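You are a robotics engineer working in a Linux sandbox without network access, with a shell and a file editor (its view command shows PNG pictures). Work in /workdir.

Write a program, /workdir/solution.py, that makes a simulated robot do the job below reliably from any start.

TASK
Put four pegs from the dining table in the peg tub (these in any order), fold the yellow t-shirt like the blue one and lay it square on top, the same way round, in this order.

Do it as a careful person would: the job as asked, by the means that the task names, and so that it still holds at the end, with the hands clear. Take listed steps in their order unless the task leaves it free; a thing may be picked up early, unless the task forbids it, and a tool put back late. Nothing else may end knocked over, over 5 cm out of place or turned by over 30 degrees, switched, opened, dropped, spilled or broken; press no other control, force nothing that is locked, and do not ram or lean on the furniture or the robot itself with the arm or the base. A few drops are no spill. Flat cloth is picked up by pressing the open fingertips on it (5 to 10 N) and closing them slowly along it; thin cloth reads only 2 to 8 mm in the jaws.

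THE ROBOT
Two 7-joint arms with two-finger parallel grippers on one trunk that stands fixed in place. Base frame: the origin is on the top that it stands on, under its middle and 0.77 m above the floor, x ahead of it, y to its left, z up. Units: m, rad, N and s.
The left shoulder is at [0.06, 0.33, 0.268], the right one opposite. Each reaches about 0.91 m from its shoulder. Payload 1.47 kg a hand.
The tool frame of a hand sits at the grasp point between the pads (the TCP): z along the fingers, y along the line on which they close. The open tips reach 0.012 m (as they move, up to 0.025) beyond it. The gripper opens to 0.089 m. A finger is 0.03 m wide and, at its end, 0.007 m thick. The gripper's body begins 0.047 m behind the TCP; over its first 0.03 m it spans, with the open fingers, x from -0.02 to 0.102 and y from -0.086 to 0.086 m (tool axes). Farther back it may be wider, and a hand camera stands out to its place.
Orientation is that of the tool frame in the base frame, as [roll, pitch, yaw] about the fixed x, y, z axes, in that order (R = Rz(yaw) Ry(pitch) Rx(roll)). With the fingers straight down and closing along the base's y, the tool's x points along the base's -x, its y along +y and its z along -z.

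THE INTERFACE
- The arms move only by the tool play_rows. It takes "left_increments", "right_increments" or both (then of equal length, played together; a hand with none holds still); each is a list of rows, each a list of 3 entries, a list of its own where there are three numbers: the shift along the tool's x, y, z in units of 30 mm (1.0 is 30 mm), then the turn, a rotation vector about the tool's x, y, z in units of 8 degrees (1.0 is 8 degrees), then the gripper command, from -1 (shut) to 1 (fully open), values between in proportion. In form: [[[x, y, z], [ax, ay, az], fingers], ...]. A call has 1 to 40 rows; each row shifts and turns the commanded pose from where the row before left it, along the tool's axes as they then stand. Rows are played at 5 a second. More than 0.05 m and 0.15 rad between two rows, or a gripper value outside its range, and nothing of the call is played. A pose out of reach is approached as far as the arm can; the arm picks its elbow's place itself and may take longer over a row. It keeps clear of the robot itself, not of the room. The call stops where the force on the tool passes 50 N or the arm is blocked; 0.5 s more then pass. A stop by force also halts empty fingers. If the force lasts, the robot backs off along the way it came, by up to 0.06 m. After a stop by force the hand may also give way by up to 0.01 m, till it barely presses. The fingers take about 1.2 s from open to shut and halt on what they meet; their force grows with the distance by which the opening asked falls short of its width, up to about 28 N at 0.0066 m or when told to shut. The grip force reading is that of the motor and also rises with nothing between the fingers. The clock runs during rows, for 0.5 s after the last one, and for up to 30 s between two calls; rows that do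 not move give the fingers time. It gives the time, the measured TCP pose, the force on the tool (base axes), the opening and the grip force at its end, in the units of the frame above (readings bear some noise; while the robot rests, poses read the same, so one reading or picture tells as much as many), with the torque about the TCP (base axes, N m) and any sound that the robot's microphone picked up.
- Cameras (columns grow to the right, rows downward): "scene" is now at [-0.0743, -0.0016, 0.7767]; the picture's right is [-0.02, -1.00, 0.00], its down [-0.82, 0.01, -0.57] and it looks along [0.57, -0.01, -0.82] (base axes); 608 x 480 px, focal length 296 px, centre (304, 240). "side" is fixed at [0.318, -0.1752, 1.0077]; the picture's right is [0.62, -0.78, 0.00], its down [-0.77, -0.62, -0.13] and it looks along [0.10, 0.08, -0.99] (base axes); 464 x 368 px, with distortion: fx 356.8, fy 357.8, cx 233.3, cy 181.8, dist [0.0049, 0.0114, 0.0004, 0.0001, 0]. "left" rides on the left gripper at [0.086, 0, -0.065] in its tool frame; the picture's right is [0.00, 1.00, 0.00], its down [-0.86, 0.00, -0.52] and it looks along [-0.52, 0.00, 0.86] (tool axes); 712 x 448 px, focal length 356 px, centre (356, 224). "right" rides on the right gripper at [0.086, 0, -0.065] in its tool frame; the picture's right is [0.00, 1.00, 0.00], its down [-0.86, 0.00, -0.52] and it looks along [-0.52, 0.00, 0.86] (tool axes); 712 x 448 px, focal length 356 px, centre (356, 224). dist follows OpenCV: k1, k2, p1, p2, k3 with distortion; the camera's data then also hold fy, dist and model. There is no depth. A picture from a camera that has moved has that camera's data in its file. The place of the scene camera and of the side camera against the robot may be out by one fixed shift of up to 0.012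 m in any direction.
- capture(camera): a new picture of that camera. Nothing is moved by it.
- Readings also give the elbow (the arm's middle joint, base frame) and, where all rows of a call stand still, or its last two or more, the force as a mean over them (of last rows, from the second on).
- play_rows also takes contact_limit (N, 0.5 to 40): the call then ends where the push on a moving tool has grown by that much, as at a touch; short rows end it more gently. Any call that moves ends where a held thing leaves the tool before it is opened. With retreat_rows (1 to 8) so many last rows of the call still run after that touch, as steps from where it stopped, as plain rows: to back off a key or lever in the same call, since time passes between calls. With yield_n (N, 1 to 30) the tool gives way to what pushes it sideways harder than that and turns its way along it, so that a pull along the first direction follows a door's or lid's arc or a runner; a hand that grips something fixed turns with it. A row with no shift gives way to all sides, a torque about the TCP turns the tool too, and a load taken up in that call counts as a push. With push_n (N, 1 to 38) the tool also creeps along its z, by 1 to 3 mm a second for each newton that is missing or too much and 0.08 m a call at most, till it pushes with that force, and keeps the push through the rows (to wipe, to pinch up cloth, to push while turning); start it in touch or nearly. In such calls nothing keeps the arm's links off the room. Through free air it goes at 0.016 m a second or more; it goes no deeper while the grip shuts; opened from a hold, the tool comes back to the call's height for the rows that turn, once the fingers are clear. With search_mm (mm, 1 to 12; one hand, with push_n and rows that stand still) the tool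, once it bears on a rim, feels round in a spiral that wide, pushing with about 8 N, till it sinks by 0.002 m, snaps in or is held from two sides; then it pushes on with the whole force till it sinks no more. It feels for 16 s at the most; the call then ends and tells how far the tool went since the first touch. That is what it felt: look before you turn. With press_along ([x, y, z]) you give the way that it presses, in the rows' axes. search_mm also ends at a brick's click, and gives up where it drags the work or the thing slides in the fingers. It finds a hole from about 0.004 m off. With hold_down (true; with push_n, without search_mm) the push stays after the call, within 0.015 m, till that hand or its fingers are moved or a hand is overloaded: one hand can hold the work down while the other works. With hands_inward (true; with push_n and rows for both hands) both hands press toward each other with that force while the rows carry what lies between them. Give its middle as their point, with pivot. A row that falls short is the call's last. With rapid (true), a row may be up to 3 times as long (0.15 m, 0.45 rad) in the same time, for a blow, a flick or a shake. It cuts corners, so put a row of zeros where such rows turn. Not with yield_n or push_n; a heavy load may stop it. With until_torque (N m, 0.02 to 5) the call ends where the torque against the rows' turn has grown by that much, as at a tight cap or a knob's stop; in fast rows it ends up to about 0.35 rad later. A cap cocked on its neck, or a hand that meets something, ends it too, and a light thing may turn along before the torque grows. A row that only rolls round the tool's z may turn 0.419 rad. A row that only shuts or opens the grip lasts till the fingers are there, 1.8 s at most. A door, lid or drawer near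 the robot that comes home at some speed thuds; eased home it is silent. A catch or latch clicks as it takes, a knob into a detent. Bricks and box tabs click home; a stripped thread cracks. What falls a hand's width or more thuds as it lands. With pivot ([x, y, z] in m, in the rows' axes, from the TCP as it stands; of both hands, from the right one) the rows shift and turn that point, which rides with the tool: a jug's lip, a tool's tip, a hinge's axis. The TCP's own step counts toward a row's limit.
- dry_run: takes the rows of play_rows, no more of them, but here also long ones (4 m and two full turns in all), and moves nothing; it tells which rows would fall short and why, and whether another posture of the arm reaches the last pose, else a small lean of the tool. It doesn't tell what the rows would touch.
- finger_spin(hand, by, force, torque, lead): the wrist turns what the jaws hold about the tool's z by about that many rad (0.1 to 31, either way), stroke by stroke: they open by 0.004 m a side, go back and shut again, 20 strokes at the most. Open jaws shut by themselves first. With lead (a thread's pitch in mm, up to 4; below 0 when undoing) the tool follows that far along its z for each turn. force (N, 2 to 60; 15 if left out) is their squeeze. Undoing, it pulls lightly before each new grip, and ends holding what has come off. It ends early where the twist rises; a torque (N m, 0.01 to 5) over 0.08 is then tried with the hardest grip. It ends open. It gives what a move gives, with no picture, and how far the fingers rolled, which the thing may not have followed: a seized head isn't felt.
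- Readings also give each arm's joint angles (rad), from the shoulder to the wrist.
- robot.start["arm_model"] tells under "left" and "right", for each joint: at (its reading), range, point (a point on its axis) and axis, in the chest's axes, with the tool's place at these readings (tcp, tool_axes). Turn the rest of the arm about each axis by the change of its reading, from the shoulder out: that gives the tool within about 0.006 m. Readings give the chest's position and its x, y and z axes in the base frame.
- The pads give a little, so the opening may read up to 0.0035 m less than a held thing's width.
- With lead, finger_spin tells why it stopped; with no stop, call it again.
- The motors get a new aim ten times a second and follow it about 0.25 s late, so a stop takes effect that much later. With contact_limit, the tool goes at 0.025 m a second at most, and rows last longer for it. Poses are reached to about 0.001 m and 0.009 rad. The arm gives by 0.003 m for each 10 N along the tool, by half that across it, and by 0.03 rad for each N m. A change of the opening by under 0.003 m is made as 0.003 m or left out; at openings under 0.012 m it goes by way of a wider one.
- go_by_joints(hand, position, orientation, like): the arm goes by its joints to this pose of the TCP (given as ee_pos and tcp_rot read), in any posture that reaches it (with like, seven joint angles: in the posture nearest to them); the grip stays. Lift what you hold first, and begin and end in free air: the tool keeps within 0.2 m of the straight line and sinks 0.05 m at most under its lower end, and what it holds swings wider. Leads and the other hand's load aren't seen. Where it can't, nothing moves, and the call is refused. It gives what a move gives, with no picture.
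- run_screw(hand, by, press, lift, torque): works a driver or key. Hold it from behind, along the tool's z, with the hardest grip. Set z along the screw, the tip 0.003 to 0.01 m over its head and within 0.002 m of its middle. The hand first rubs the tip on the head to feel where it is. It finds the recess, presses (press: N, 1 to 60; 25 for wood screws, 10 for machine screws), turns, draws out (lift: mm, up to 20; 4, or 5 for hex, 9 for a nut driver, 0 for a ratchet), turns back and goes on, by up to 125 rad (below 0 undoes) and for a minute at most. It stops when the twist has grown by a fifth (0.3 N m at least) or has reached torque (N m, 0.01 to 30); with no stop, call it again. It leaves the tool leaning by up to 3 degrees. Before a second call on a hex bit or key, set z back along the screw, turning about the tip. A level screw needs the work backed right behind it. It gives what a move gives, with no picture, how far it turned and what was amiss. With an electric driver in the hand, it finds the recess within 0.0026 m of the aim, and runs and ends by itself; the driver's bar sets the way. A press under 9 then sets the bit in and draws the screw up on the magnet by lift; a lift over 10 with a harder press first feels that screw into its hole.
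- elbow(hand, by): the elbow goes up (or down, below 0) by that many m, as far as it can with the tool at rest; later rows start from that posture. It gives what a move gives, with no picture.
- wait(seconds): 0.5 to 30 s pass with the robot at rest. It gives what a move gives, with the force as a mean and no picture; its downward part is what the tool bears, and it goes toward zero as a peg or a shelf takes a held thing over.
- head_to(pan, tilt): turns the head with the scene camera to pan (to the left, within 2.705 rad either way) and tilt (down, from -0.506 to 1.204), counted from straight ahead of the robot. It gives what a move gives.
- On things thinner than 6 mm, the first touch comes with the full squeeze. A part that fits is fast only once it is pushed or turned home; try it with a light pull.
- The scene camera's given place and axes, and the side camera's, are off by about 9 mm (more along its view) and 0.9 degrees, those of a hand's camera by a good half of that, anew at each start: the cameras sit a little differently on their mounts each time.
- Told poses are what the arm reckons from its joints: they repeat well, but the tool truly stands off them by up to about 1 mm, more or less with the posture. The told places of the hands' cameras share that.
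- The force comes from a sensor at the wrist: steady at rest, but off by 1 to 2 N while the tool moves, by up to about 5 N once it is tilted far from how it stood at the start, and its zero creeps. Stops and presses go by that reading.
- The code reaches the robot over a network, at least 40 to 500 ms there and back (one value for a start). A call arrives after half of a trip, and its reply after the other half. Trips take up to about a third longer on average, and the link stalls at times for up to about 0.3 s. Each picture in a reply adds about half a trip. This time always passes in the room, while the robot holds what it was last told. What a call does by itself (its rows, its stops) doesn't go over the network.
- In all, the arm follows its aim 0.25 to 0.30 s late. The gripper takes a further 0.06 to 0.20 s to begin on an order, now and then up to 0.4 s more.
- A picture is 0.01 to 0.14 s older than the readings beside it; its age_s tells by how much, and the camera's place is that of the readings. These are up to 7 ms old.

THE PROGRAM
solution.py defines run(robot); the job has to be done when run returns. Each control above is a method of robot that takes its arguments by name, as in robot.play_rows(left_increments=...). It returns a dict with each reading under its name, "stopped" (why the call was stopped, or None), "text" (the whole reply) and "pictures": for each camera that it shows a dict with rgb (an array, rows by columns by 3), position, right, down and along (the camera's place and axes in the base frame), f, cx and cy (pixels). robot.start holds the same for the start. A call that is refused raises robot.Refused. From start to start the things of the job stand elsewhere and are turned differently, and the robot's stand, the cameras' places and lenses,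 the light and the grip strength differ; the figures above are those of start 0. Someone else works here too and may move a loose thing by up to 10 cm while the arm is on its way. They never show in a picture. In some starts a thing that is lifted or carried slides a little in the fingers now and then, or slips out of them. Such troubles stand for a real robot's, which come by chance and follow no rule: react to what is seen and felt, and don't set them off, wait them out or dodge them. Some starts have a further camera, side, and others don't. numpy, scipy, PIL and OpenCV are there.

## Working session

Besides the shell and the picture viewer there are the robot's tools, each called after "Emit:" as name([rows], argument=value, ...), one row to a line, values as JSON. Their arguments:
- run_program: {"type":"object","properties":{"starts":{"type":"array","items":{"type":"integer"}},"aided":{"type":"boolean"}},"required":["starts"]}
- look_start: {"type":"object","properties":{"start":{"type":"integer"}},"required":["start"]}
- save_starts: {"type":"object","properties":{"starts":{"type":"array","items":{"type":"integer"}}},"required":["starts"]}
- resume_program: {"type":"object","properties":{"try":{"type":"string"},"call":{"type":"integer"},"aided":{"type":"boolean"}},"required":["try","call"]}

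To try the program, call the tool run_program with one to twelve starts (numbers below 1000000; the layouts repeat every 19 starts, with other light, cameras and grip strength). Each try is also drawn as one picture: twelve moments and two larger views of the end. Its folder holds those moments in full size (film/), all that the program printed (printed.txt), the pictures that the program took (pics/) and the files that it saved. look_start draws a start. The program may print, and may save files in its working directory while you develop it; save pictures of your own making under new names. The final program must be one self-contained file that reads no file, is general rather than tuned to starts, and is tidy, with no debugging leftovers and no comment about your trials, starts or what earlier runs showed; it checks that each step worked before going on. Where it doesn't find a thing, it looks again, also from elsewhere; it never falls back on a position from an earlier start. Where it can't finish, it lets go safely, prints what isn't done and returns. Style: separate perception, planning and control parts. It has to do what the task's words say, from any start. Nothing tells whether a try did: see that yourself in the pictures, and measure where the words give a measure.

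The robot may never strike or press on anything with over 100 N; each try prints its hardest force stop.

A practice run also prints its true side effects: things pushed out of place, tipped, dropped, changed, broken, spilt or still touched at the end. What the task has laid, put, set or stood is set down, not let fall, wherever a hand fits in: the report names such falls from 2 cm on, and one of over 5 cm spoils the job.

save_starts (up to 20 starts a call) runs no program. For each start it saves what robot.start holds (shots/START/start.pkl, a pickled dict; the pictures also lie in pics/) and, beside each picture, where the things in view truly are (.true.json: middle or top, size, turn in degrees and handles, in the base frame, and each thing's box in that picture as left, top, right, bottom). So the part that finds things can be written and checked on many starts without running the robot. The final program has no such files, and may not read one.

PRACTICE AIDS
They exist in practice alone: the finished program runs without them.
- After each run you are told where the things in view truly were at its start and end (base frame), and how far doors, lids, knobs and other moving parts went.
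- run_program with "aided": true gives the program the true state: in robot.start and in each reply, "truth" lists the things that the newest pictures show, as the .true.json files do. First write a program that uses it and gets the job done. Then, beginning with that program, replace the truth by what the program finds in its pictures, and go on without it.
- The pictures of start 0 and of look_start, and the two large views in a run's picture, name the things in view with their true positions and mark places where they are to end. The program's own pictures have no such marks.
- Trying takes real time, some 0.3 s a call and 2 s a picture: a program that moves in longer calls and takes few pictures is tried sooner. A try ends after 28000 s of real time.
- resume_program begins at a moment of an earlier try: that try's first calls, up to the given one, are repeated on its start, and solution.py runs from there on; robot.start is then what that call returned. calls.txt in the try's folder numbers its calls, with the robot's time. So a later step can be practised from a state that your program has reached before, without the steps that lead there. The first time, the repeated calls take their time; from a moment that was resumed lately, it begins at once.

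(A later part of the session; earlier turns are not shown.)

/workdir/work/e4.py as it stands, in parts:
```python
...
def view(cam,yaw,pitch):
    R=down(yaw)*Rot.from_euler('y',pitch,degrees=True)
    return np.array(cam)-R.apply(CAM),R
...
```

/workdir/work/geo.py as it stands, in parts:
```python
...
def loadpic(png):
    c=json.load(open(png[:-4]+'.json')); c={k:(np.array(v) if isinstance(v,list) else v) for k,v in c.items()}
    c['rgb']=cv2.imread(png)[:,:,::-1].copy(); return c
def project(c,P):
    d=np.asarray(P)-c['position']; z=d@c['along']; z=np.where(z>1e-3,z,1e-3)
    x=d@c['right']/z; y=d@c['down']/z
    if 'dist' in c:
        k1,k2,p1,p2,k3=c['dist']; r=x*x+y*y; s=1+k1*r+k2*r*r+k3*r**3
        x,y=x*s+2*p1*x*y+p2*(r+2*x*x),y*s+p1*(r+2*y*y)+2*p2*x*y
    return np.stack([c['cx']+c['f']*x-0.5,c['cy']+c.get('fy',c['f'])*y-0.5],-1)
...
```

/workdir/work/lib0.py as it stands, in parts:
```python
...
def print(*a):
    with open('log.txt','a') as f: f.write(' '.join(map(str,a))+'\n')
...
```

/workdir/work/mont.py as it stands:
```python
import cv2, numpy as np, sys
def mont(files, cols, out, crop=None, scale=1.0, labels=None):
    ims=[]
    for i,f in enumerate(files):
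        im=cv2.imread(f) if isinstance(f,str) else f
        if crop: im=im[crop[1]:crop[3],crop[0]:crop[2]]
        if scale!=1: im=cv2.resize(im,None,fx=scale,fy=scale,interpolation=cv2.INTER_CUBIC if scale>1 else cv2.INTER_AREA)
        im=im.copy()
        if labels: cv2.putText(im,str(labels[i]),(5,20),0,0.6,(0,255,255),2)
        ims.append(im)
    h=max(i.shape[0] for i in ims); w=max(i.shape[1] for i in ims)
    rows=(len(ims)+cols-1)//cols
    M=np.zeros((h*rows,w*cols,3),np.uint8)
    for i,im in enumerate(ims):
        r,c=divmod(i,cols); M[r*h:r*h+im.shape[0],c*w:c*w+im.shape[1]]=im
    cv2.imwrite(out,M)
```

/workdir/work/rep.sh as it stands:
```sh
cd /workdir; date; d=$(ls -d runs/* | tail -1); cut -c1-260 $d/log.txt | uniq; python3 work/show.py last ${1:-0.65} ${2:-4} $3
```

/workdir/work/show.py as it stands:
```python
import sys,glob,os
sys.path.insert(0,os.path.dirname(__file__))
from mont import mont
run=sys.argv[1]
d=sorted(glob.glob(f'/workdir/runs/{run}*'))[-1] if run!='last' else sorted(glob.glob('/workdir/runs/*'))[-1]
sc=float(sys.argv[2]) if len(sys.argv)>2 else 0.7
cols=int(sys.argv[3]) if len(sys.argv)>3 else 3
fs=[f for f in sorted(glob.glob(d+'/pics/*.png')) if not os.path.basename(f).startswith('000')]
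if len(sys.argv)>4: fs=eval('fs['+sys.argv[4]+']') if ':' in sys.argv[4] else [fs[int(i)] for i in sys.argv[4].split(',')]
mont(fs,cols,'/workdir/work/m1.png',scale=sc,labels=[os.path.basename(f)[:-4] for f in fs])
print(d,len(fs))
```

Emit:
run_program(starts=[1,4,7,15,16,18], aided=true)

```text
start 1: the program ran to its end; ended at 40 s after 21 calls; force stops 0; side effects: none; picture: runs/009_start1/film.png
truly, at the start (base frame, m): peg middle [0.57, -0.306, 0.008], turned -50.0 degrees; line tub top [0.227, -0.268, 0.004], turned 90.0 degrees; peg middle [0.396, -0.295, 0.008], turned 107.0 degrees; peg middle [0.132, -0.168, 0.008], turned 155.0 degrees; peg middle [0.471, -0.308, 0.008], turned -154.0 degrees; yellow t-shirt middle [0.407, -0.02, 0.002], its own corners (two of the hem, then the upper outer ends) [[0.176, -0.187, 0.002], [0.176, 0.146, 0.002], [0.522, 0.232, 0.003], [0.522, -0.272, 0.003]], the middle of its top edge [0.61, -0.02, 0.002], 100% lying open; peg tub middle [0.227, -0.268, 0.028], turned 90.0 degrees
truly, at the end (base frame, m): peg middle [0.57, -0.306, 0.008], turned -50.0 degrees; line tub top [0.227, -0.268, 0.004], turned 90.0 degrees; peg middle [0.396, -0.295, 0.008], turned 107.0 degrees; peg middle [0.132, -0.168, 0.008], turned 155.0 degrees; peg middle [0.471, -0.308, 0.008], turned -154.0 degrees; yellow t-shirt middle [0.407, -0.02, 0.002], its own corners (two of the hem, then the upper outer ends) [[0.176, -0.187, 0.002], [0.176, 0.146, 0.002], [0.522, 0.232, 0.003], [0.522, -0.272, 0.003]], the middle of its top edge [0.61, -0.02, 0.002], 100% lying open; folded blue t-shirt middle [0.293, 0.286, 0.031], turned -87.0 degrees; folded green t-shirt middle [0.298, 0.292, 0.01], turned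 -90.0 degrees; peg tub middle [0.227, -0.268, 0.028], turned 90.0 degrees

start 4: the program ran to its end; ended at 40 s after 21 calls; force stops 0; side effects: none; picture: runs/009_start4/film.png
truly, at the start (base frame, m): peg middle [0.128, -0.001, 0.008], turned 15.0 degrees; line tub top [0.223, -0.213, 0.004], turned 85.0 degrees; peg middle [0.455, -0.348, 0.008], turned -87.0 degrees; peg middle [0.599, -0.307, 0.008], turned 111.0 degrees; peg middle [0.35, -0.319, 0.008], turned 70.0 degrees; yellow t-shirt middle [0.457, 0.03, 0.002], its own corners (two of the hem, then the upper outer ends) [[0.226, -0.137, 0.002], [0.226, 0.196, 0.002], [0.572, 0.282, 0.003], [0.572, -0.222, 0.003]], the middle of its top edge [0.66, 0.03, 0.002], 100% lying open; peg tub middle [0.223, -0.213, 0.028], turned 85.0 degrees; folded blue t-shirt middle [0.351, 0.343, 0.031], turned -87.0 degrees; folded green t-shirt middle [0.356, 0.35, 0.01], turned -89.0 degrees
truly, at the end (base frame, m): peg middle [0.128, -0.001, 0.008], turned 15.0 degrees; line tub top [0.223, -0.213, 0.004], turned 85.0 degrees; peg middle [0.455, -0.348, 0.008], turned -87.0 degrees; peg middle [0.599, -0.307, 0.008], turned 111.0 degrees; peg middle [0.35, -0.319, 0.008], turned 70.0 degrees; yellow t-shirt middle [0.457, 0.03, 0.002], its own corners (two of the hem, then the upper outer ends) [[0.226, -0.137, 0.002], [0.226, 0.196, 0.002], [0.572, 0.282, 0.003], [0.572, -0.222, 0.003]], the middle of its top edge [0.66, 0.03, 0.002], 100% lying open; folded blue t-shirt middle [0.351, 0.343, 0.031], turned -87.0 degrees; folded green t-shirt middle [0.356, 0.35, 0.01], turned -89.0 degrees; peg tub middle [0.223, -0.213, 0.028], turned 85.0 degrees

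start 7: the program ran to its end; ended at 41 s after 21 calls; force stops 0; side effects: none; picture: runs/009_start7/film.png
truly, at the start (base frame, m): peg middle [0.663, -0.365, 0.008], turned -154.0 degrees; line tub top [0.419, -0.264, 0.004], turned 95.0 degrees; peg middle [0.462, -0.404, 0.008], turned 94.0 degrees; peg middle [0.577, -0.382, 0.008], turned -44.0 degrees; peg middle [0.224, -0.116, 0.008], turned -85.0 degrees; yellow t-shirt middle [0.507, -0.02, 0.002], its own corners (two of the hem, then the upper outer ends) [[0.276, -0.186, 0.002], [0.275, 0.147, 0.002], [0.622, 0.233, 0.003], [0.622, -0.272, 0.003]], the middle of its top edge [0.71, -0.02, 0.002], 100% lying open; peg tub middle [0.419, -0.264, 0.028], turned 95.0 degrees; folded blue t-shirt middle [0.41, 0.281, 0.031], turned -88.0 degrees; folded green t-shirt middle [0.416, 0.287, 0.01], turned -90.0 degrees
truly, at the end (base frame, m): peg middle [0.663, -0.365, 0.008], turned -154.0 degrees; line tub top [0.419, -0.264, 0.004], turned 95.0 degrees; peg middle [0.462, -0.404, 0.008], turned 94.0 degrees; peg middle [0.577, -0.382, 0.008], turned -44.0 degrees; peg middle [0.224, -0.116, 0.008], turned -85.0 degrees; yellow t-shirt middle [0.507, -0.02, 0.002], its own corners (two of the hem, then the upper outer ends) [[0.276, -0.186, 0.002], [0.275, 0.147, 0.002], [0.622, 0.233, 0.003], [0.622, -0.272, 0.003]], the middle of its top edge [0.71, -0.02, 0.002], 100% lying open; folded blue t-shirt middle [0.41, 0.281, 0.031], turned -88.0 degrees; folded green t-shirt middle [0.416, 0.287, 0.01], turned -90.0 degrees; peg tub middle [0.419, -0.264, 0.028], turned 95.0 degrees

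start 15: the program ran to its end; ended at 37 s after 21 calls; force stops 0; side effects: none; picture: runs/009_start15/film.png
truly, at the start (base frame, m): peg middle [0.537, -0.248, 0.008], turned -93.0 degrees; line tub top [0.402, -0.213, 0.004], turned 99.0 degrees; peg middle [0.487, -0.35, 0.008], turned 61.0 degrees; peg middle [0.691, -0.375, 0.008], turned -19.0 degrees; peg middle [0.272, -0.227, 0.008], turned 45.0 degrees; yellow t-shirt middle [0.507, 0.03, 0.002], its own corners (two of the hem, then the upper outer ends) [[0.276, -0.137, 0.002], [0.276, 0.196, 0.002], [0.622, 0.282, 0.003], [0.622, -0.222, 0.003]], the middle of its top edge [0.71, 0.03, 0.002], 100% lying open; peg tub middle [0.402, -0.213, 0.028], turned 99.0 degrees
truly, at the end (base frame, m): peg middle [0.537, -0.248, 0.008], turned -93.0 degrees; line tub top [0.402, -0.213, 0.004], turned 99.0 degrees; peg middle [0.487, -0.35, 0.008], turned 61.0 degrees; peg middle [0.691, -0.375, 0.008], turned -19.0 degrees; peg middle [0.272, -0.227, 0.008], turned 45.0 degrees; yellow t-shirt middle [0.507, 0.03, 0.002], its own corners (two of the hem, then the upper outer ends) [[0.276, -0.137, 0.002], [0.276, 0.196, 0.002], [0.622, 0.282, 0.003], [0.622, -0.222, 0.003]], the middle of its top edge [0.71, 0.03, 0.002], 100% lying open; folded blue t-shirt middle [0.393, 0.325, 0.031], turned -89.0 degrees; folded green t-shirt middle [0.398, 0.332, 0.01], turned -91.0 degrees; peg tub middle [0.402, -0.213, 0.028], turned 99.0 degrees

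start 16: the program ran to its end; ended at 38 s after 21 calls; force stops 0; side effects: none; picture: runs/009_start16/film.png
truly, at the start (base frame, m): peg middle [0.387, -0.339, 0.008], turned 91.0 degrees; line tub top [0.58, -0.319, 0.004], turned -79.0 degrees; peg middle [0.312, -0.24, 0.008], turned 99.0 degrees; peg middle [0.431, -0.212, 0.008], turned 99.0 degrees; peg middle [0.442, -0.358, 0.008], turned 79.0 degrees; yellow t-shirt middle [0.457, 0.03, 0.002], its own corners (two of the hem, then the upper outer ends) [[0.226, -0.136, 0.002], [0.225, 0.197, 0.002], [0.572, 0.283, 0.003], [0.572, -0.222, 0.003]], the middle of its top edge [0.66, 0.03, 0.002], 100% lying open; peg tub middle [0.58, -0.319, 0.028], turned -79.0 degrees
truly, at the end (base frame, m): peg middle [0.387, -0.339, 0.008], turned 91.0 degrees; line tub top [0.58, -0.319, 0.004], turned -79.0 degrees; peg middle [0.312, -0.24, 0.008], turned 99.0 degrees; peg middle [0.431, -0.212, 0.008], turned 99.0 degrees; peg middle [0.442, -0.358, 0.008], turned 79.0 degrees; yellow t-shirt middle [0.457, 0.03, 0.002], its own corners (two of the hem, then the upper outer ends) [[0.226, -0.136, 0.002], [0.225, 0.197, 0.002], [0.572, 0.283, 0.003], [0.572, -0.222, 0.003]], the middle of its top edge [0.66, 0.03, 0.002], 100% lying open; folded blue t-shirt middle [0.368, 0.354, 0.031], turned -90.0 degrees; folded green t-shirt middle [0.373, 0.36, 0.01], turned -92.0 degrees; peg tub middle [0.58, -0.319, 0.028], turned -79.0 degrees

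start 18: the program ran to its end; ended at 44 s after 21 calls; force stops 0; side effects: none; picture: runs/009_start18/film.png
truly, at the start (base frame, m): peg middle [0.618, -0.384, 0.008], turned -27.0 degrees; line tub top [0.291, -0.269, 0.004], turned 95.0 degrees; peg middle [0.384, -0.393, 0.008], turned 78.0 degrees; peg middle [0.519, -0.305, 0.008], turned 58.0 degrees; peg middle [0.7, -0.289, 0.008], turned 9.0 degrees; yellow t-shirt middle [0.507, -0.02, 0.002], its own corners (two of the hem, then the upper outer ends) [[0.276, -0.186, 0.002], [0.275, 0.147, 0.002], [0.622, 0.233, 0.003], [0.622, -0.272, 0.003]], the middle of its top edge [0.71, -0.02, 0.002], 100% lying open; peg tub middle [0.291, -0.269, 0.028], turned 95.0 degrees; folded blue t-shirt middle [0.393, 0.275, 0.031], turned -89.0 degrees; folded green t-shirt middle [0.398, 0.282, 0.01], turned -91.0 degrees
truly, at the end (base frame, m): peg middle [0.618, -0.384, 0.008], turned -27.0 degrees; line tub top [0.291, -0.269, 0.004], turned 95.0 degrees; peg middle [0.384, -0.393, 0.008], turned 78.0 degrees; peg middle [0.519, -0.305, 0.008], turned 58.0 degrees; peg middle [0.7, -0.289, 0.008], turned 9.0 degrees; yellow t-shirt middle [0.507, -0.02, 0.002], its own corners (two of the hem, then the upper outer ends) [[0.276, -0.186, 0.002], [0.275, 0.147, 0.002], [0.622, 0.233, 0.003], [0.622, -0.272, 0.003]], the middle of its top edge [0.71, -0.02, 0.002], 100% lying open; folded blue t-shirt middle [0.393, 0.275, 0.031], turned -89.0 degrees; folded green t-shirt middle [0.398, 0.282, 0.01], turned -91.0 degrees; peg tub middle [0.291, -0.269, 0.028], turned 95.0 degrees
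```

```bash
bash /workdir/work/rep.sh 0.65 3; ls /workdir/runs
```

```text
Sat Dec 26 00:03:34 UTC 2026
{'stopped': None, 'text': 'left hand would fall short: row 1, 2, 3 (row 1: the arm is stretched; short by 0.231 m and 0.087 rad; another posture of the arm reaches the last pose)', 'left hand would fall short': 'row 1, 2, 3 (row 1: the arm is stretched; short 
[joints] t=4.6 w=4 l [ 0.463 -0.011  0.253] F[0.1, -0.1, -0.3] g0.0888/0.0 r [ 0.3  -0.55  0.3 ] F[0.4, 0.0, -0.2] g0.0888/0.1
[-0.738, -0.525, -0.005, 2.32, 0.002, 1.346, -0.74]
[view] t=7.7 w=6 l [ 0.508 -0.076  0.281] F[0.0, 0.3, 0.2] g0.0888/0.0 r [ 0.3  -0.55  0.3 ] F[0.2, 0.1, -0.3] g0.0888/0.1
[0.59, 0.356, 0.12, 1.464, 0.099, 1.216, -0.899]
[view] t=11.1 w=9 l [ 0.466 -0.02   0.361] F[-0.3, -0.3, -0.3] g0.0888/0.1 r [ 0.3  -0.55  0.3 ] F[0.2, 0.1, -0.1] g0.0888/0.0
[0.684, -0.096, 0.164, 1.925, -0.468, 0.986, 1.051]
[view] t=14.4 w=12 l [0.507 0.036 0.281] F[-0.2, -0.9, 0.6] g0.0888/0.0 r [ 0.3  -0.55  0.3 ] F[0.4, 0.0, -0.1] g0.0888/0.0
[0.59, 0.288, 0.066, 1.513, -0.161, 1.452, 2.25]
[park] t=18.3 w=15 l [0.3  0.55 0.3 ] F[0.0, -0.3, 0.5] g0.0888/0.1 r [ 0.3  -0.55  0.3 ] F[0.5, 0.1, 0.0] g0.0888/0.1
[view] t=22.2 w=18 l [0.3  0.55 0.3 ] F[0.0, 0.0, 0.5] g0.0888/0.1 r [ 0.504 -0.077  0.28 ] F[-0.1, 0.0, -0.2] g0.0888/0.0
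[-1.466, -0.663, 1.66, 1.621, 0.485, 1.504, 1.723]
[view] t=26.5 w=21 l [0.3  0.55 0.3 ] F[-0.2, -0.2, 0.4] g0.0888/0.2 r [ 0.467 -0.019  0.359] F[0.0, 0.3, -0.2] g0.0888/0.1
[-0.49, -0.483, 1.068, 2.046, 0.152, 0.883, 0.559]
[view] t=29.8 w=24 l [0.3  0.55 0.3 ] F[0.0, 0.0, 0.4] g0.0888/0.0 r [0.507 0.036 0.281] F[0.5, 0.3, 0.2] g0.0888/0.0
[-0.166, 0.414, 0.988, 1.587, -0.234, 1.204, -0.738]
[park] t=34.2 w=28 l [0.3  0.55 0.3 ] F[-0.1, 0.1, 0.4] g0.0888/0.1 r [ 0.298 -0.55   0.299] F[0.4, 0.3, -0.2] g0.0888/0.0
   truth [0.507, -0.02, 0.002] [[0.276, -0.186, 0.002], [0.275, 0.147, 0.002], [0.622, 0.233, 0.003], [0.622, -0.272, 0.003]] [0.71, -0.02, 0.002] 0.008 {'lies_open': 1.0}
[look] t=37.8 w=31 l [0.3  0.55 0.3 ] F[0.1, 0.0, 0.3] g0.0888/0.1 r [ 0.361 -0.22   0.361] F[0.0, 0.4, 0.1] g0.0888/0.0
[look] t=40.2 w=34 l [0.32  0.3   0.318] F[-0.1, 0.4, -0.5] g0.0888/0.0 r [ 0.361 -0.22   0.361] F[-0.1, 0.0, 0.0] g0.0888/0.1
/workdir/runs/009_start7 9
002_start4
003_start0
004_start0
005_start2
006_start2
007_start2
008_start2
009_start1
009_start15
009_start16
009_start18
009_start4
009_start7
```

View /workdir/work/m1.png

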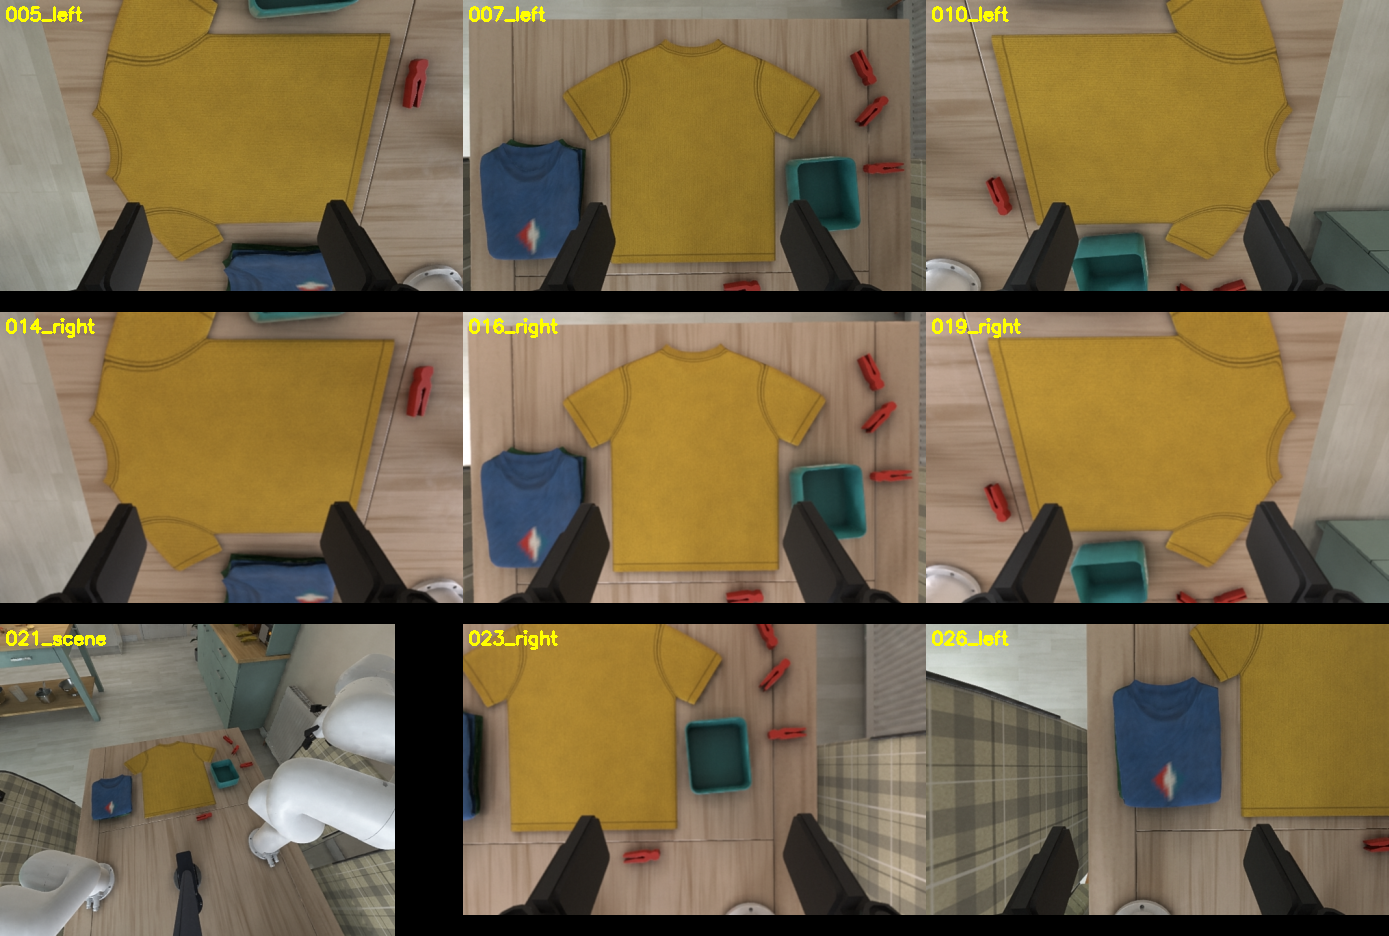

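```bash
cd /workdir; head -1 runs/009_start7/log.txt; cat > work/col.py <<'E'
import sys; sys.path.insert(0,'work')
from geo import *
import collections
S=collections.defaultdict(list)
for f in sorted(glob.glob('shots/*/pics/*.png')):
    c=loadpic(f); tr=json.load(open(f[:-4]+'.true.json'))['things']; cam=f.split('_')[-1][:-4]
    if cam=='side': continue
    hsv=cv2.cvtColor(c['rgb'].astype(np.float32)/255,cv2.COLOR_RGB2HSV)
    def samp(n,P):
        uv=np.round(project(c,np.array(P))).astype(int)
        if 3<uv[0]<hsv.shape[1]-3 and 3<uv[1]<hsv.shape[0]-3:
            S[n].append(np.median(hsv[uv[1]-1:uv[1]+2,uv[0]-1:uv[0]+2].reshape(-1,3),0))
    for t in tr:
        if t['name']=='yellow t-shirt':
            samp('yellow',t['centre'])
            samp('table',np.array(t['centre'])+[0.17,0.32,0]); samp('table',np.array(t['centre'])+[-0.28,0.12,0])
        if t['name']=='folded blue t-shirt': samp('blue',np.array(t['centre'])+[0.04,-0.03,0.01])
        if t['name']=='line tub': samp('tub',t['top'])
        if t['name']=='peg':
            l,tp,r,b=t['box']; p=hsv[tp:b,l:r].reshape(-1,3).copy(); p[:,0]=(p[:,0]+180)%360-180
            p=p[(abs(p[:,0])<20)&(p[:,1]>0.55)]
            if len(p)>20: S['peg'].append(np.median(p,0))
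np.set_printoptions(precision=2,suppress=True)
for k,v in S.items(): print(k,len(v),*[np.percentile(np.array(v)[:,i],[0,5,50,95,100]) for i in range(3)])
E
python3 work/col.py
```

```text
{'stopped': None, 'text': 'left hand would fall short: row 1, 2, 3 (row 1: the arm is stretched; short by 0.231 m and 0.087 rad; another posture of the arm reaches the last pose)', 'left hand would fall short': 'row 1, 2, 3 (row 1: the arm is stretched; short by 0.231 m and 0.087 rad; another posture of the arm reaches the last pose)', 'truth': [{'name': 'peg', 'centre': [0.663, -0.365, 0.008], 'size': [0.072, 0.02, 0.016], 'yaw': -154.0, 'tilt': 0, 'foot_top_z': [0.0, 0.016]}, {'name': 'line tub', 'top': [0.419, -0.264, 0.004], 'size': [0.104, 0.124], 'yaw': 95.0}, {'name': 'peg', 'centre': [0.462, -0.404, 0.008], 'size': [0.072, 0.02, 0.016], 'yaw': 94.0, 'tilt': 0, 'foot_top_z': [0.0, 0.016]}, {'name': 'peg', 'centre': [0.577, -0.382, 0.008], 'size': [0.072, 0.02, 0.016], 'yaw': -44.0, 'tilt': 0, 'foot_top_z': [0.0, 0.016]}, {'name': 'peg', 'centre': [0.224, -0.116, 0.008], 'size': [0.072, 0.02, 0.016], 'yaw': -85.0, 'tilt': 0, 'foot_top_z': [0.0, 0.016]}, {'name': 'yellow t-shirt', 'centre': [0.507, -0.02, 0.002], 'corners': [[0.275, 0.147, 0.002], [0.276, -0.186, 0.002], [0.622, -0.272, 0.003], [0.622, 0.233, 0.003]], 'top_z': 0.008, 'own_corners': [[0.276, -0.186, 0.002], [0.275, 0.147, 0.002], [0.622, 0.233, 0.003], [0.622, -0.272, 0.003]], 'lies_open': 1.0, 'neck': [0.71, -0.02, 0.002]}, {'name': 'peg tub', 'centre': [0.419, -0.264, 0.028], 'size': [0.11, 0.13, 0.055], 'yaw': 95.0, 'tilt': 0, 'foot_top_z': [0.0, 0.055]}, {'name': 'folded blue t-shirt', 'centre': [0.41, 0.281, 0.031], 'size': [0.189, 0.229, 0.021], 'yaw': -88.0, 'tilt': 0, 'foot_top_z': [0.021, 0.042]}, {'name':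 'folded green t-shirt', 'centre': [0.416, 0.287, 0.01], 'size': [0.189, 0.229, 0.021], 'yaw': -90.0, 'tilt': 0, 'foot_top_z': [0.0, 0.021]}], 'pictures': {}}Traceback (most recent call last):
  File "/workdir/work/col.py", line 20, in <module>
    l,tp,r,b=t['box']; p=hsv[tp:b,l:r].reshape(-1,3).copy(); p[:,0]=(p[:,0]+180)%360-180
             ~^^^^^^^
KeyError: 'box'
```

```bash
cd /workdir; sed -i "s/if t\['name'\]=='peg':/if t['name']=='peg' and 'box' in t:/" work/col.py; python3 work/col.py; python3 -c "
import sys; sys.path.insert(0,'work')
from mont import mont
import glob
mont([sorted(glob.glob(f'runs/009_start{s}/pics/0*_{c}.png'))[i] for s in (1,4,15,16) for c,i in (('left',2),('right',-1),('left',-1))],3,'work/m1.png',scale=0.75)"
```

```text
peg 197 [-0.95  2.22  4.03  5.87  7.  ] [0.6  0.67 0.72 0.76 0.79] [0.29 0.35 0.51 0.7  0.83]
yellow 39 [39.31 40.64 42.76 46.19 47.59] [0.6  0.64 0.69 0.71 0.73] [0.47 0.49 0.63 0.73 0.82]
table 54 [13.33 21.79 29.63 33.96 38.82] [0.06 0.14 0.25 0.31 0.34] [0.43 0.45 0.58 0.73 0.8 ]
tub 30 [172.26 175.84 181.94 189.33 192.31] [0.45 0.47 0.55 0.63 0.64] [0.16 0.17 0.24 0.35 0.51]
blue 19 [213.   213.   214.91 217.32 218.05] [0.45 0.45 0.5  0.56 0.57] [0.25 0.29 0.36 0.47 0.53]
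```

View /workdir/work/m1.png

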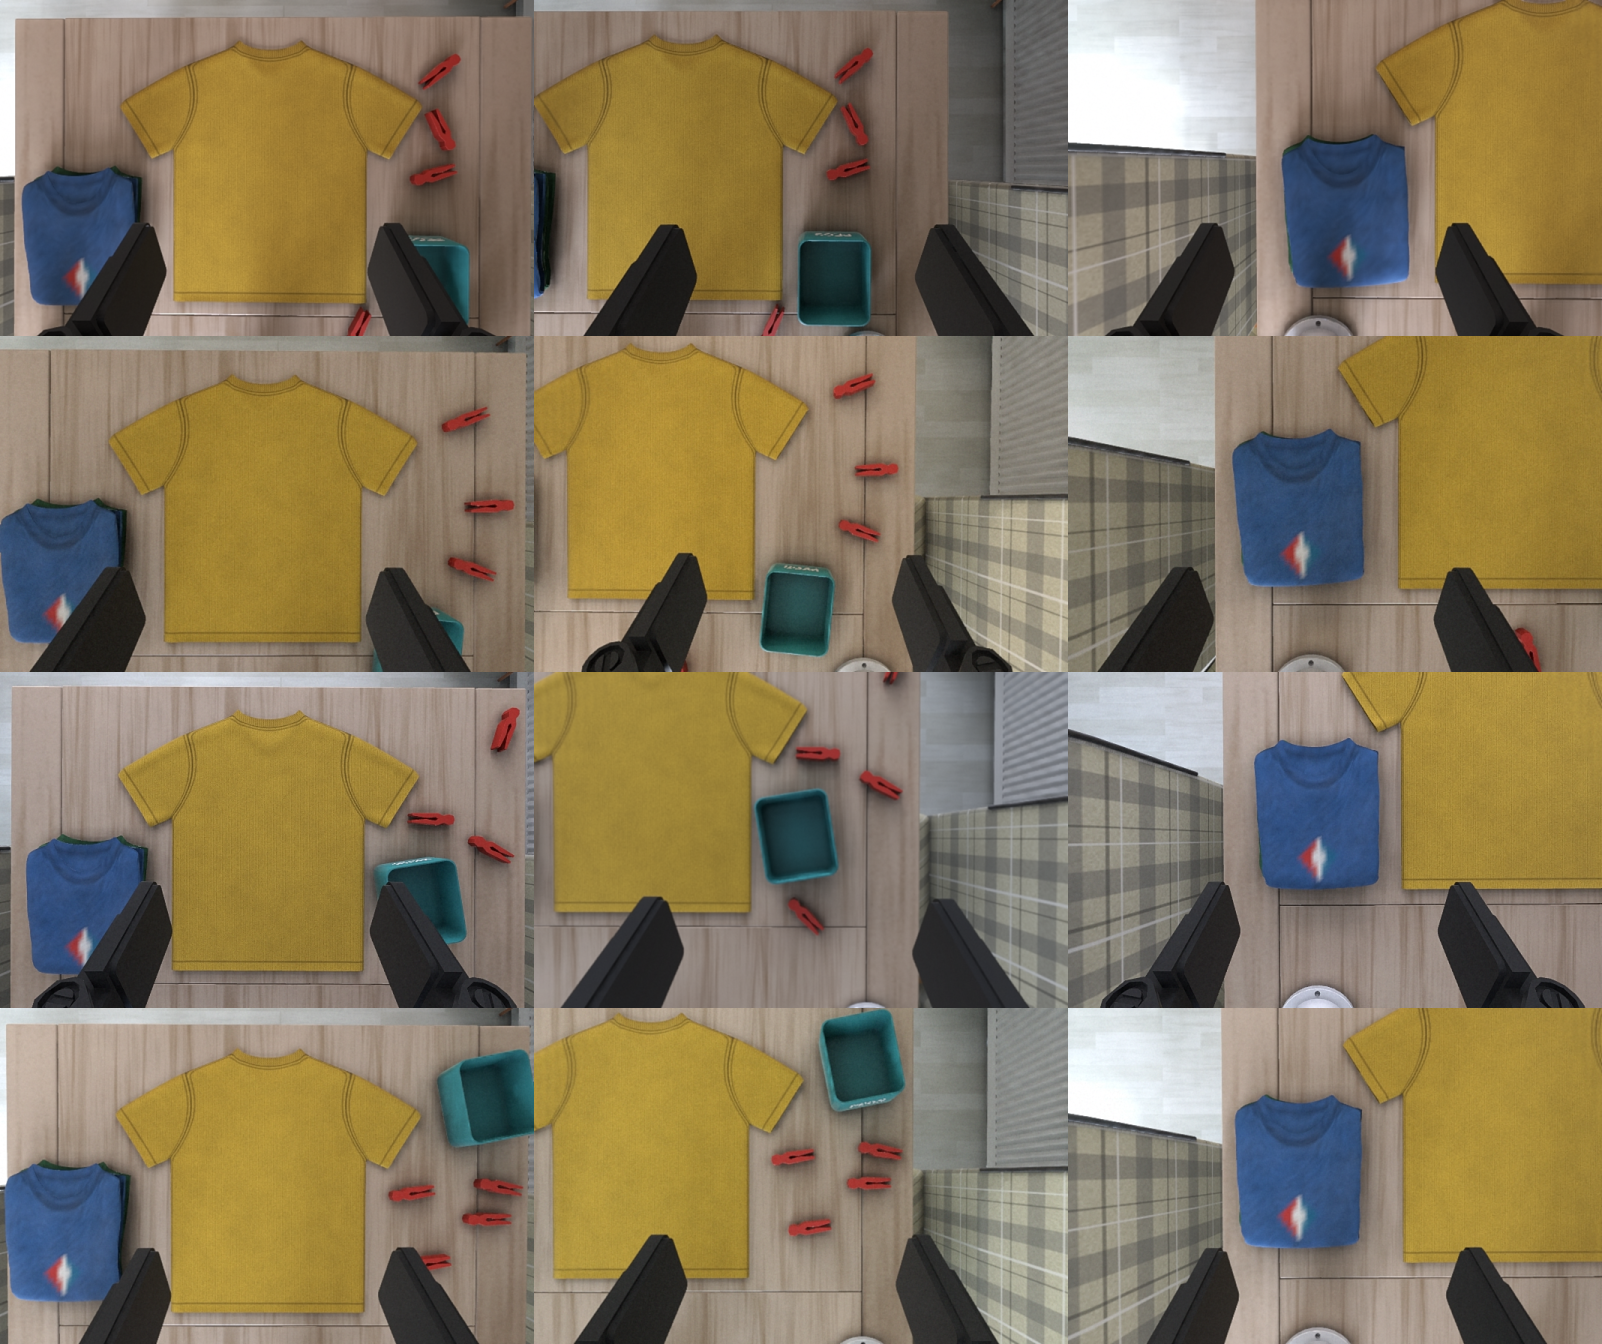

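```bash
mkdir -p /workdir/src; cd /workdir; cat > src/a_head.py <<'E'
"""Puts four pegs in their tub, folds the yellow t-shirt and lays it on the blue one.

Parts: geometry, perception (pictures to places and sizes), planning (places to hand
paths), control (paths to robot calls) and the job, which checks every step.
Lengths are in metres and angles in radians, in the base frame; the table is at z = 0.
"""
from dataclasses import dataclass, replace

import cv2
import numpy as np
from scipy.ndimage import gaussian_filter1d
from scipy.optimize import least_squares
from scipy.spatial import cKDTree
from scipy.spatial.transform import Rotation

HANDS = ("left", "right")
SIDE = {"left": 1, "right": -1}
DEG = np.pi / 180
X, Y, Z = np.eye(3)

PEG_COUNT = 4
PEG_SIZE = (0.072, 0.020, 0.016)
TUB_SIZE = (0.130, 0.110, 0.055)
TUB_FLOOR = 0.004
FOLDED_THICKNESS = 0.021
FLAT_EDGE_Z = 0.002

FULL_GAP = 0.0887
FINGER_WIDTH = 0.030
CAMERA_ON_TOOL = np.array([0.086, 0.0, -0.065])
CAMERA_PITCH = 31 * DEG


class Trouble(Exception):
    """A step cannot be finished."""


# ---------------------------------------------------------------- geometry

def heading(angle):
    return np.array([np.cos(angle), np.sin(angle), 0.0])


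def bearing(vector):
    return float(np.arctan2(vector[1], vector[0]))


def wrap(angle, period=2 * np.pi):
    return (angle + period / 2) % period - period / 2


def at_height(point, z):
    return np.array([point[0], point[1], z], float)


def distance(a, b):
    """Distance as seen from above."""
    return float(np.hypot(a[0] - b[0], a[1] - b[1]))


@dataclass
class Box:
    """An upright box. Its length lies along `angle`; for garments that is toward the collar."""
    centre: np.ndarray
    angle: float
    length: float = 0.0
    width: float = 0.0
    height: float = 0.0

    @property
    def along(self):
        return heading(self.angle)

    @property
    def across(self):
        return heading(self.angle + np.pi / 2)

    def point(self, along, across, z=0.0):
        return at_height(self.centre, z) + along * self.along + across * self.across

    def local(self, points):
        offset = np.asarray(points)[..., :2] - self.centre[:2]
        return np.stack([offset @ self.along[:2], offset @ self.across[:2]], -1)

    def clearance(self, points):
        """Distance of points from the footprint, negative inside it."""
        over = np.abs(self.local(points)) - [self.length / 2, self.width / 2]
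        return np.linalg.norm(np.maximum(over, 0), axis=-1) + np.minimum(over.max(-1), 0)

    def rim(self, z=0.0, radius=0.0):
        """Points round the footprint, its corners rounded by `radius`."""
        turn = np.arange(20) // 5 * np.pi / 2 + np.arange(20) % 5 * np.pi / 8
        corner = np.repeat([[1, 1], [-1, 1], [-1, -1], [1, -1]], 5, axis=0)
        flat = (corner * [self.length / 2 - radius, self.width / 2 - radius]
                + radius * np.c_[np.cos(turn), np.sin(turn)])
        return np.array([self.point(a, b, z) for a, b in flat])

E
cat > src/b_see.py <<'E'

# ---------------------------------------------------------------- perception

COLOURS = {  # middle hue and tolerance in degrees, least saturation
    "yellow": (44, 14, 0.48),
    "red": (2, 14, 0.50),
    "teal": (180, 20, 0.33),
    "blue": (218, 17, 0.30),
}


class View:
    """A picture with its camera; `mount` corrects the camera's told place (shift, turn)."""

    def __init__(self, name, picture, mount=None):
        self.name = name
        self.told_position = np.array(picture["position"], float)
        self.told_axes = np.array([picture["right"], picture["down"], picture["along"]], float).T
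        self.focal = picture["f"]
        self.middle = np.array([picture["cx"], picture["cy"]]) - 0.5
        smooth = cv2.GaussianBlur(picture["rgb"].astype(np.float32) / 255, (0, 0), 0.7)
        self.hue, self.saturation, self.value = cv2.split(cv2.cvtColor(smooth, cv2.COLOR_RGB2HSV))
        self.set_mount(np.zeros(6) if mount is None else mount)

    def set_mount(self, mount):
        self.position = self.told_position + self.told_axes @ mount[:3]
        self.axes = self.told_axes @ Rotation.from_rotvec(mount[3:]).as_matrix()

    def pixels(self, points):
        seen = (np.asarray(points) - self.position) @ self.axes
        return self.middle + self.focal * seen[..., :2] / np.maximum(seen[..., 2:], 1e-3)

    def on_plane(self, pixels, z):
        pixels = np.asarray(pixels, float)
        rays = np.c_[(pixels - self.middle) / self.focal, np.ones(len(pixels))] @ self.axes.T
        return self.position + rays * ((z - self.position[2]) / np.minimum(rays[:, 2], -1e-3))[:, None]

    def mask(self, colour):
        hue, tolerance, saturation = COLOURS[colour]
        return ((np.abs(wrap(self.hue - hue, 360)) < tolerance) & (self.saturation > saturation)
                & (self.value > 0.07)).astype(np.uint8)

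    def blocked(self):
        """Pixels at which an outline may be cut short: the picture's border and the black fingers."""
        dark = ((self.value < 0.26) & (self.saturation < 0.36)).astype(np.uint8)
        dark = cv2.morphologyEx(dark, cv2.MORPH_OPEN, np.ones((9, 9), np.uint8))
        dark[[0, -1], :] = dark[:, [0, -1]] = 1
        return cv2.dilate(dark, np.ones((11, 11), np.uint8)) > 0

    def from_above(self, image, grid):
        where = self.pixels(grid).astype(np.float32)
        return cv2.remap(image.astype(np.float32), where[..., 0], where[..., 1], cv2.INTER_LINEAR)


def over_table(points):
    """Whether points lie in the arms' working area."""
    return (points[..., 0] > 0.02) & (points[..., 0] < 0.82) & (np.abs(points[..., 1]) < 0.56)


def largest_patch(view, colour, z, least_area):
    """The pixel contour of the largest patch of a colour in the working area, or None."""
    mask = cv2.morphologyEx(view.mask(colour), cv2.MORPH_CLOSE, np.ones((3, 3), np.uint8))
    best, best_area = None, least_area
    for contour in cv2.findContours(mask, cv2.RETR_EXTERNAL, cv2.CHAIN_APPROX_NONE)[0]:
        if len(contour) < 20:
            continue
        points = view.on_plane(contour[:, 0], z)
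        area = cv2.contourArea(points[:, :2].astype(np.float32))
        if area > best_area and over_table(points).mean() > 0.8:
            best, best_area = contour[:, 0], area
    return best


class Outline:
    """The smoothed edge of a coloured patch; `free` marks where it is the thing's own edge."""

    def __init__(self, view, contour):
        self.view = view
        self.free = ~view.blocked()[contour[:, 1], contour[:, 0]]
        edge = gaussian_filter1d(contour.astype(float), 1.5, axis=0, mode="wrap")
        self.edge = edge + 0.5 * self.outward(edge)

    @staticmethod
    def outward(loop):
        tangent = np.roll(loop, -3, 0) - np.roll(loop, 3, 0)
        normal = np.c_[tangent[:, 1], -tangent[:, 0]]
        normal /= np.maximum(np.linalg.norm(normal, axis=1, keepdims=True), 1e-9)
        return normal * np.sign(np.sum(normal * (loop - loop.mean(0))))

    def points(self, z):
        return self.view.on_plane(self.edge, z)[:, :2]

    def free_edge(self, z):
        """Points of the thing's own edge on the plane z, with their outward normals."""
        points = self.points(z)
        return points[self.free], self.outward(points)[self.free]

    def area(self, z):
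        return cv2.contourArea(self.points(z).astype(np.float32))


def find_outline(view, colour, z, least_area=0.004):
    contour = largest_patch(view, colour, z, least_area)
    return None if contour is None else Outline(view, contour)


def match_edges(points, normals, others, other_normals, reach):
    """Index pairs of near points of two edges that face the same way."""
    weight = reach
    gap, nearest = cKDTree(np.c_[others, weight * other_normals]).query(np.c_[points, weight * normals])
    return np.flatnonzero(gap < reach), nearest[gap < reach]


def calibrate(outlines):
    """Each camera's mount correction that makes all views of the flat shirt agree; and the misfit."""
    names = sorted({outline.view.name for outline in outlines})
    spread = np.tile([0.004] * 3 + [0.008] * 3, len(names))

    def edges(guess):
        for outline in outlines:
            outline.view.set_mount(guess.reshape(-1, 6)[names.index(outline.view.name)])
        return [outline.free_edge(FLAT_EDGE_Z) for outline in outlines]

    def misfits(guess, pairs):
        seen = edges(guess)
        return np.concatenate([np.sum((seen[i][0][a] - seen[j][0][b]) * seen[j][1][b], 1)
                               for i, j, a, b in pairs])

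    guess = np.zeros(len(spread))
    for reach in (0.035, 0.02, 0.01, 0.006):
        seen, pairs = edges(guess), []
        for i in range(len(seen)):
            for j in range(i):
                a, b = match_edges(*seen[i], *seen[j], reach)
                pairs.append((i, j, a[::6], b[::6]))
        guess = least_squares(lambda g: np.r_[misfits(g, pairs) / 0.001, g / spread], guess,
                              loss="soft_l1", x_scale=spread, max_nfev=8).x
    misfit = float(np.median(np.abs(misfits(guess, pairs))))
    return dict(zip(names, guess.reshape(-1, 6))), misfit

E
cat > work/t_cal.py <<'E'
import sys,time; sys.path.insert(0,'work')
exec(open('src/a_head.py').read()+open('src/b_see.py').read())
from geo import loadpic
import glob,json
np.set_printoptions(precision=4,suppress=True,linewidth=150)
for s in (1,4,7,15,16,18):
    d=f'runs/009_start{s}/pics/'
    fs=sorted(glob.glob(d+'0*_left.png'))[1:4]+sorted(glob.glob(d+'0*_right.png'))[1:4]
    V=[View(f.split('_')[-1][:-4],loadpic(f)) for f in fs]
    O=[find_outline(v,'yellow',0.002) for v in V]
    t=[t for t in json.load(open(f'shots/{s}/pics/000_scene.true.json'))['things'] if 'yellow' in t['name']][0]
    c=np.array(t['own_corners'])
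    def rep():
        out=[]
        for o in O:
            p,n=o.free_edge(0.002)
            hem=p[(n[:,0]<-0.95)&(p[:,0]<c[0,0]+0.03)]; l=p[(n[:,1]>0.95)&(p[:,0]<c[0,0]+0.23)]; r=p[(n[:,1]<-0.95)&(p[:,0]<c[0,0]+0.23)]
            out.append(np.round(1000*np.array([np.median(hem[:,0])-c[:2,0].mean(),np.median(l[:,1])-c[1,1],np.median(r[:,1])-c[0,1],p[:,0].max()-c[0,0]]),1).tolist())
        return out
    print(s,'before',rep())
    t0=time.time(); m,e=calibrate(O); print('  ',m,round(e*1000,2),round(time.time()-t0,1)); print('   after',rep())
E
python3 work/t_cal.py
```

```text
1 before [[-3.6, -3.7, 0.6, 444.0], [1.1, -4.0, 0.1, 448.4], [2.0, -0.3, 5.4, 449.9], [-8.2, 3.1, -2.0, 450.4], [-6.4, 1.3, -2.6, 450.1], [-4.0, 3.7, -0.9, 454.4]]
   {'left': array([ 0.0014,  0.0011,  0.0015, -0.0016, -0.0081, -0.0005]), 'right': array([-0.0018,  0.0042,  0.0106,  0.0094,  0.0006, -0.0028])} 0.29 0.3
   after [[-0.3, -2.4, 3.3, 446.1], [-0.1, -1.7, 3.3, 445.9], [-0.2, -2.1, 3.4, 446.7], [-0.2, -2.0, 3.0, 446.4], [0.3, -1.7, 2.9, 445.9], [0.0, -1.9, 3.6, 446.9]]
4 before [[0.3, 2.1, -2.5, 460.7], [-3.6, 11.1, 5.9, 455.0], [-13.4, 6.2, 0.8, 447.7], [5.1, -11.7, 4.3, 436.8], [11.8, -8.4, 4.0, 446.5], [11.6, -4.2, 13.9, 442.9]]
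   {'left': array([ 0.0032,  0.0001,  0.0111, -0.0026,  0.0075, -0.001 ]), 'right': array([ 0.0043,  0.0001, -0.0132, -0.0093, -0.0144, -0.001 ])} 0.42 0.3
   after [[-0.0, -0.6, 3.3, 447.4], [0.4, -0.2, 2.6, 447.7], [0.4, -0.6, 3.8, 448.2], [-0.2, -1.4, 2.5, 447.8], [0.0, -0.6, 2.1, 447.6], [0.2, -1.1, 2.8, 448.0]]
7 before [[5.3, -1.9, 6.0, 447.8], [-0.8, -2.1, 4.9, 441.4], [-1.5, -8.4, -1.1, 441.3], [0.7, -10.2, -4.1, 447.8], [5.6, -1.6, 1.7, 454.0], [-2.5, 2.6, 8.6, 445.1]]
   {'left': array([-0.0023, -0.0044, -0.0063, -0.003 ,  0.0097,  0.0084]), 'right': array([-0.0025,  0.0005,  0.0004, -0.0118,  0.0069,  0.0064])} 0.38 0.3
   after [[-1.1, -2.1, 0.6, 447.3], [-1.2, -1.8, 0.6, 447.0], [-1.2, -2.2, 0.6, 447.2], [-1.6, -1.7, 1.1, 446.7], [-1.4, -1.5, 1.0, 446.5], [-1.6, -1.8, 1.8, 447.0]]
15 before [[-1.0, -9.9, -1.3, 441.4], [6.5, -2.6, 2.7, 451.4], [3.3, 4.9, 13.3, 446.0], [-10.9, -0.9, -6.5, 452.0], [-3.5, 6.2, 0.1, 458.0], [-10.1, 12.2, 6.4, 454.1]]
   {'left': array([-0.0016,  0.0058, -0.0012, -0.0028, -0.0009, -0.001 ]), 'right': array([-0.    ,  0.0026,  0.015 , -0.0063,  0.0002, -0.007 ])} 0.49 0.3
   after [[-1.0, -0.8, 4.3, 445.7], [-1.5, -0.1, 4.2, 444.6], [-1.1, -0.8, 4.0, 445.9], [-1.8, -0.8, 4.5, 444.8], [-2.0, -0.2, 4.5, 444.0], [-2.4, -0.3, 4.9, 445.5]]
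16 before [[-3.6, 1.4, 1.8, 450.0], [-2.6, -4.5, -3.1, 448.7], [0.4, -3.9, -4.0, 454.5], [1.2, -2.9, -2.4, 454.4], [0.1, 3.1, 3.6, 451.4], [-6.2, 0.8, 2.0, 445.4]]
   {'left': array([-0.003 , -0.0056,  0.0037, -0.0068,  0.0014,  0.0034]), 'right': array([ 0.005 ,  0.0019,  0.0037,  0.0007, -0.0018,  0.0003])} 0.65 0.3
   after [[1.6, -2.6, 1.1, 449.0], [1.0, -2.9, 0.7, 448.9], [1.5, -2.8, 0.8, 449.5], [-1.1, -2.5, 0.9, 448.4], [0.5, -2.5, 0.8, 448.2], [-0.1, -2.2, 1.7, 448.0]]
18 before [[0.0, -9.4, -0.8, 442.1], [5.8, -4.2, 1.7, 450.0], [2.4, 0.4, 9.3, 444.8], [0.5, -5.8, 1.6, 443.6], [1.7, -3.8, 1.2, 446.4], [2.4, -2.3, 4.2, 446.0]]
   {'left': array([-0.002 ,  0.0023, -0.0044, -0.0054,  0.0017, -0.0002]), 'right': array([-0.0022,  0.0024, -0.0037,  0.002 ,  0.0023, -0.001 ])} 0.54 0.3
   after [[-2.2, -1.7, 1.1, 446.4], [-1.6, -1.4, 0.9, 446.7], [-2.1, -1.7, 1.6, 446.8], [-1.1, -2.6, 1.2, 447.3], [-1.4, -1.7, 0.8, 446.7], [-1.2, -2.3, 0.9, 447.4]]
```

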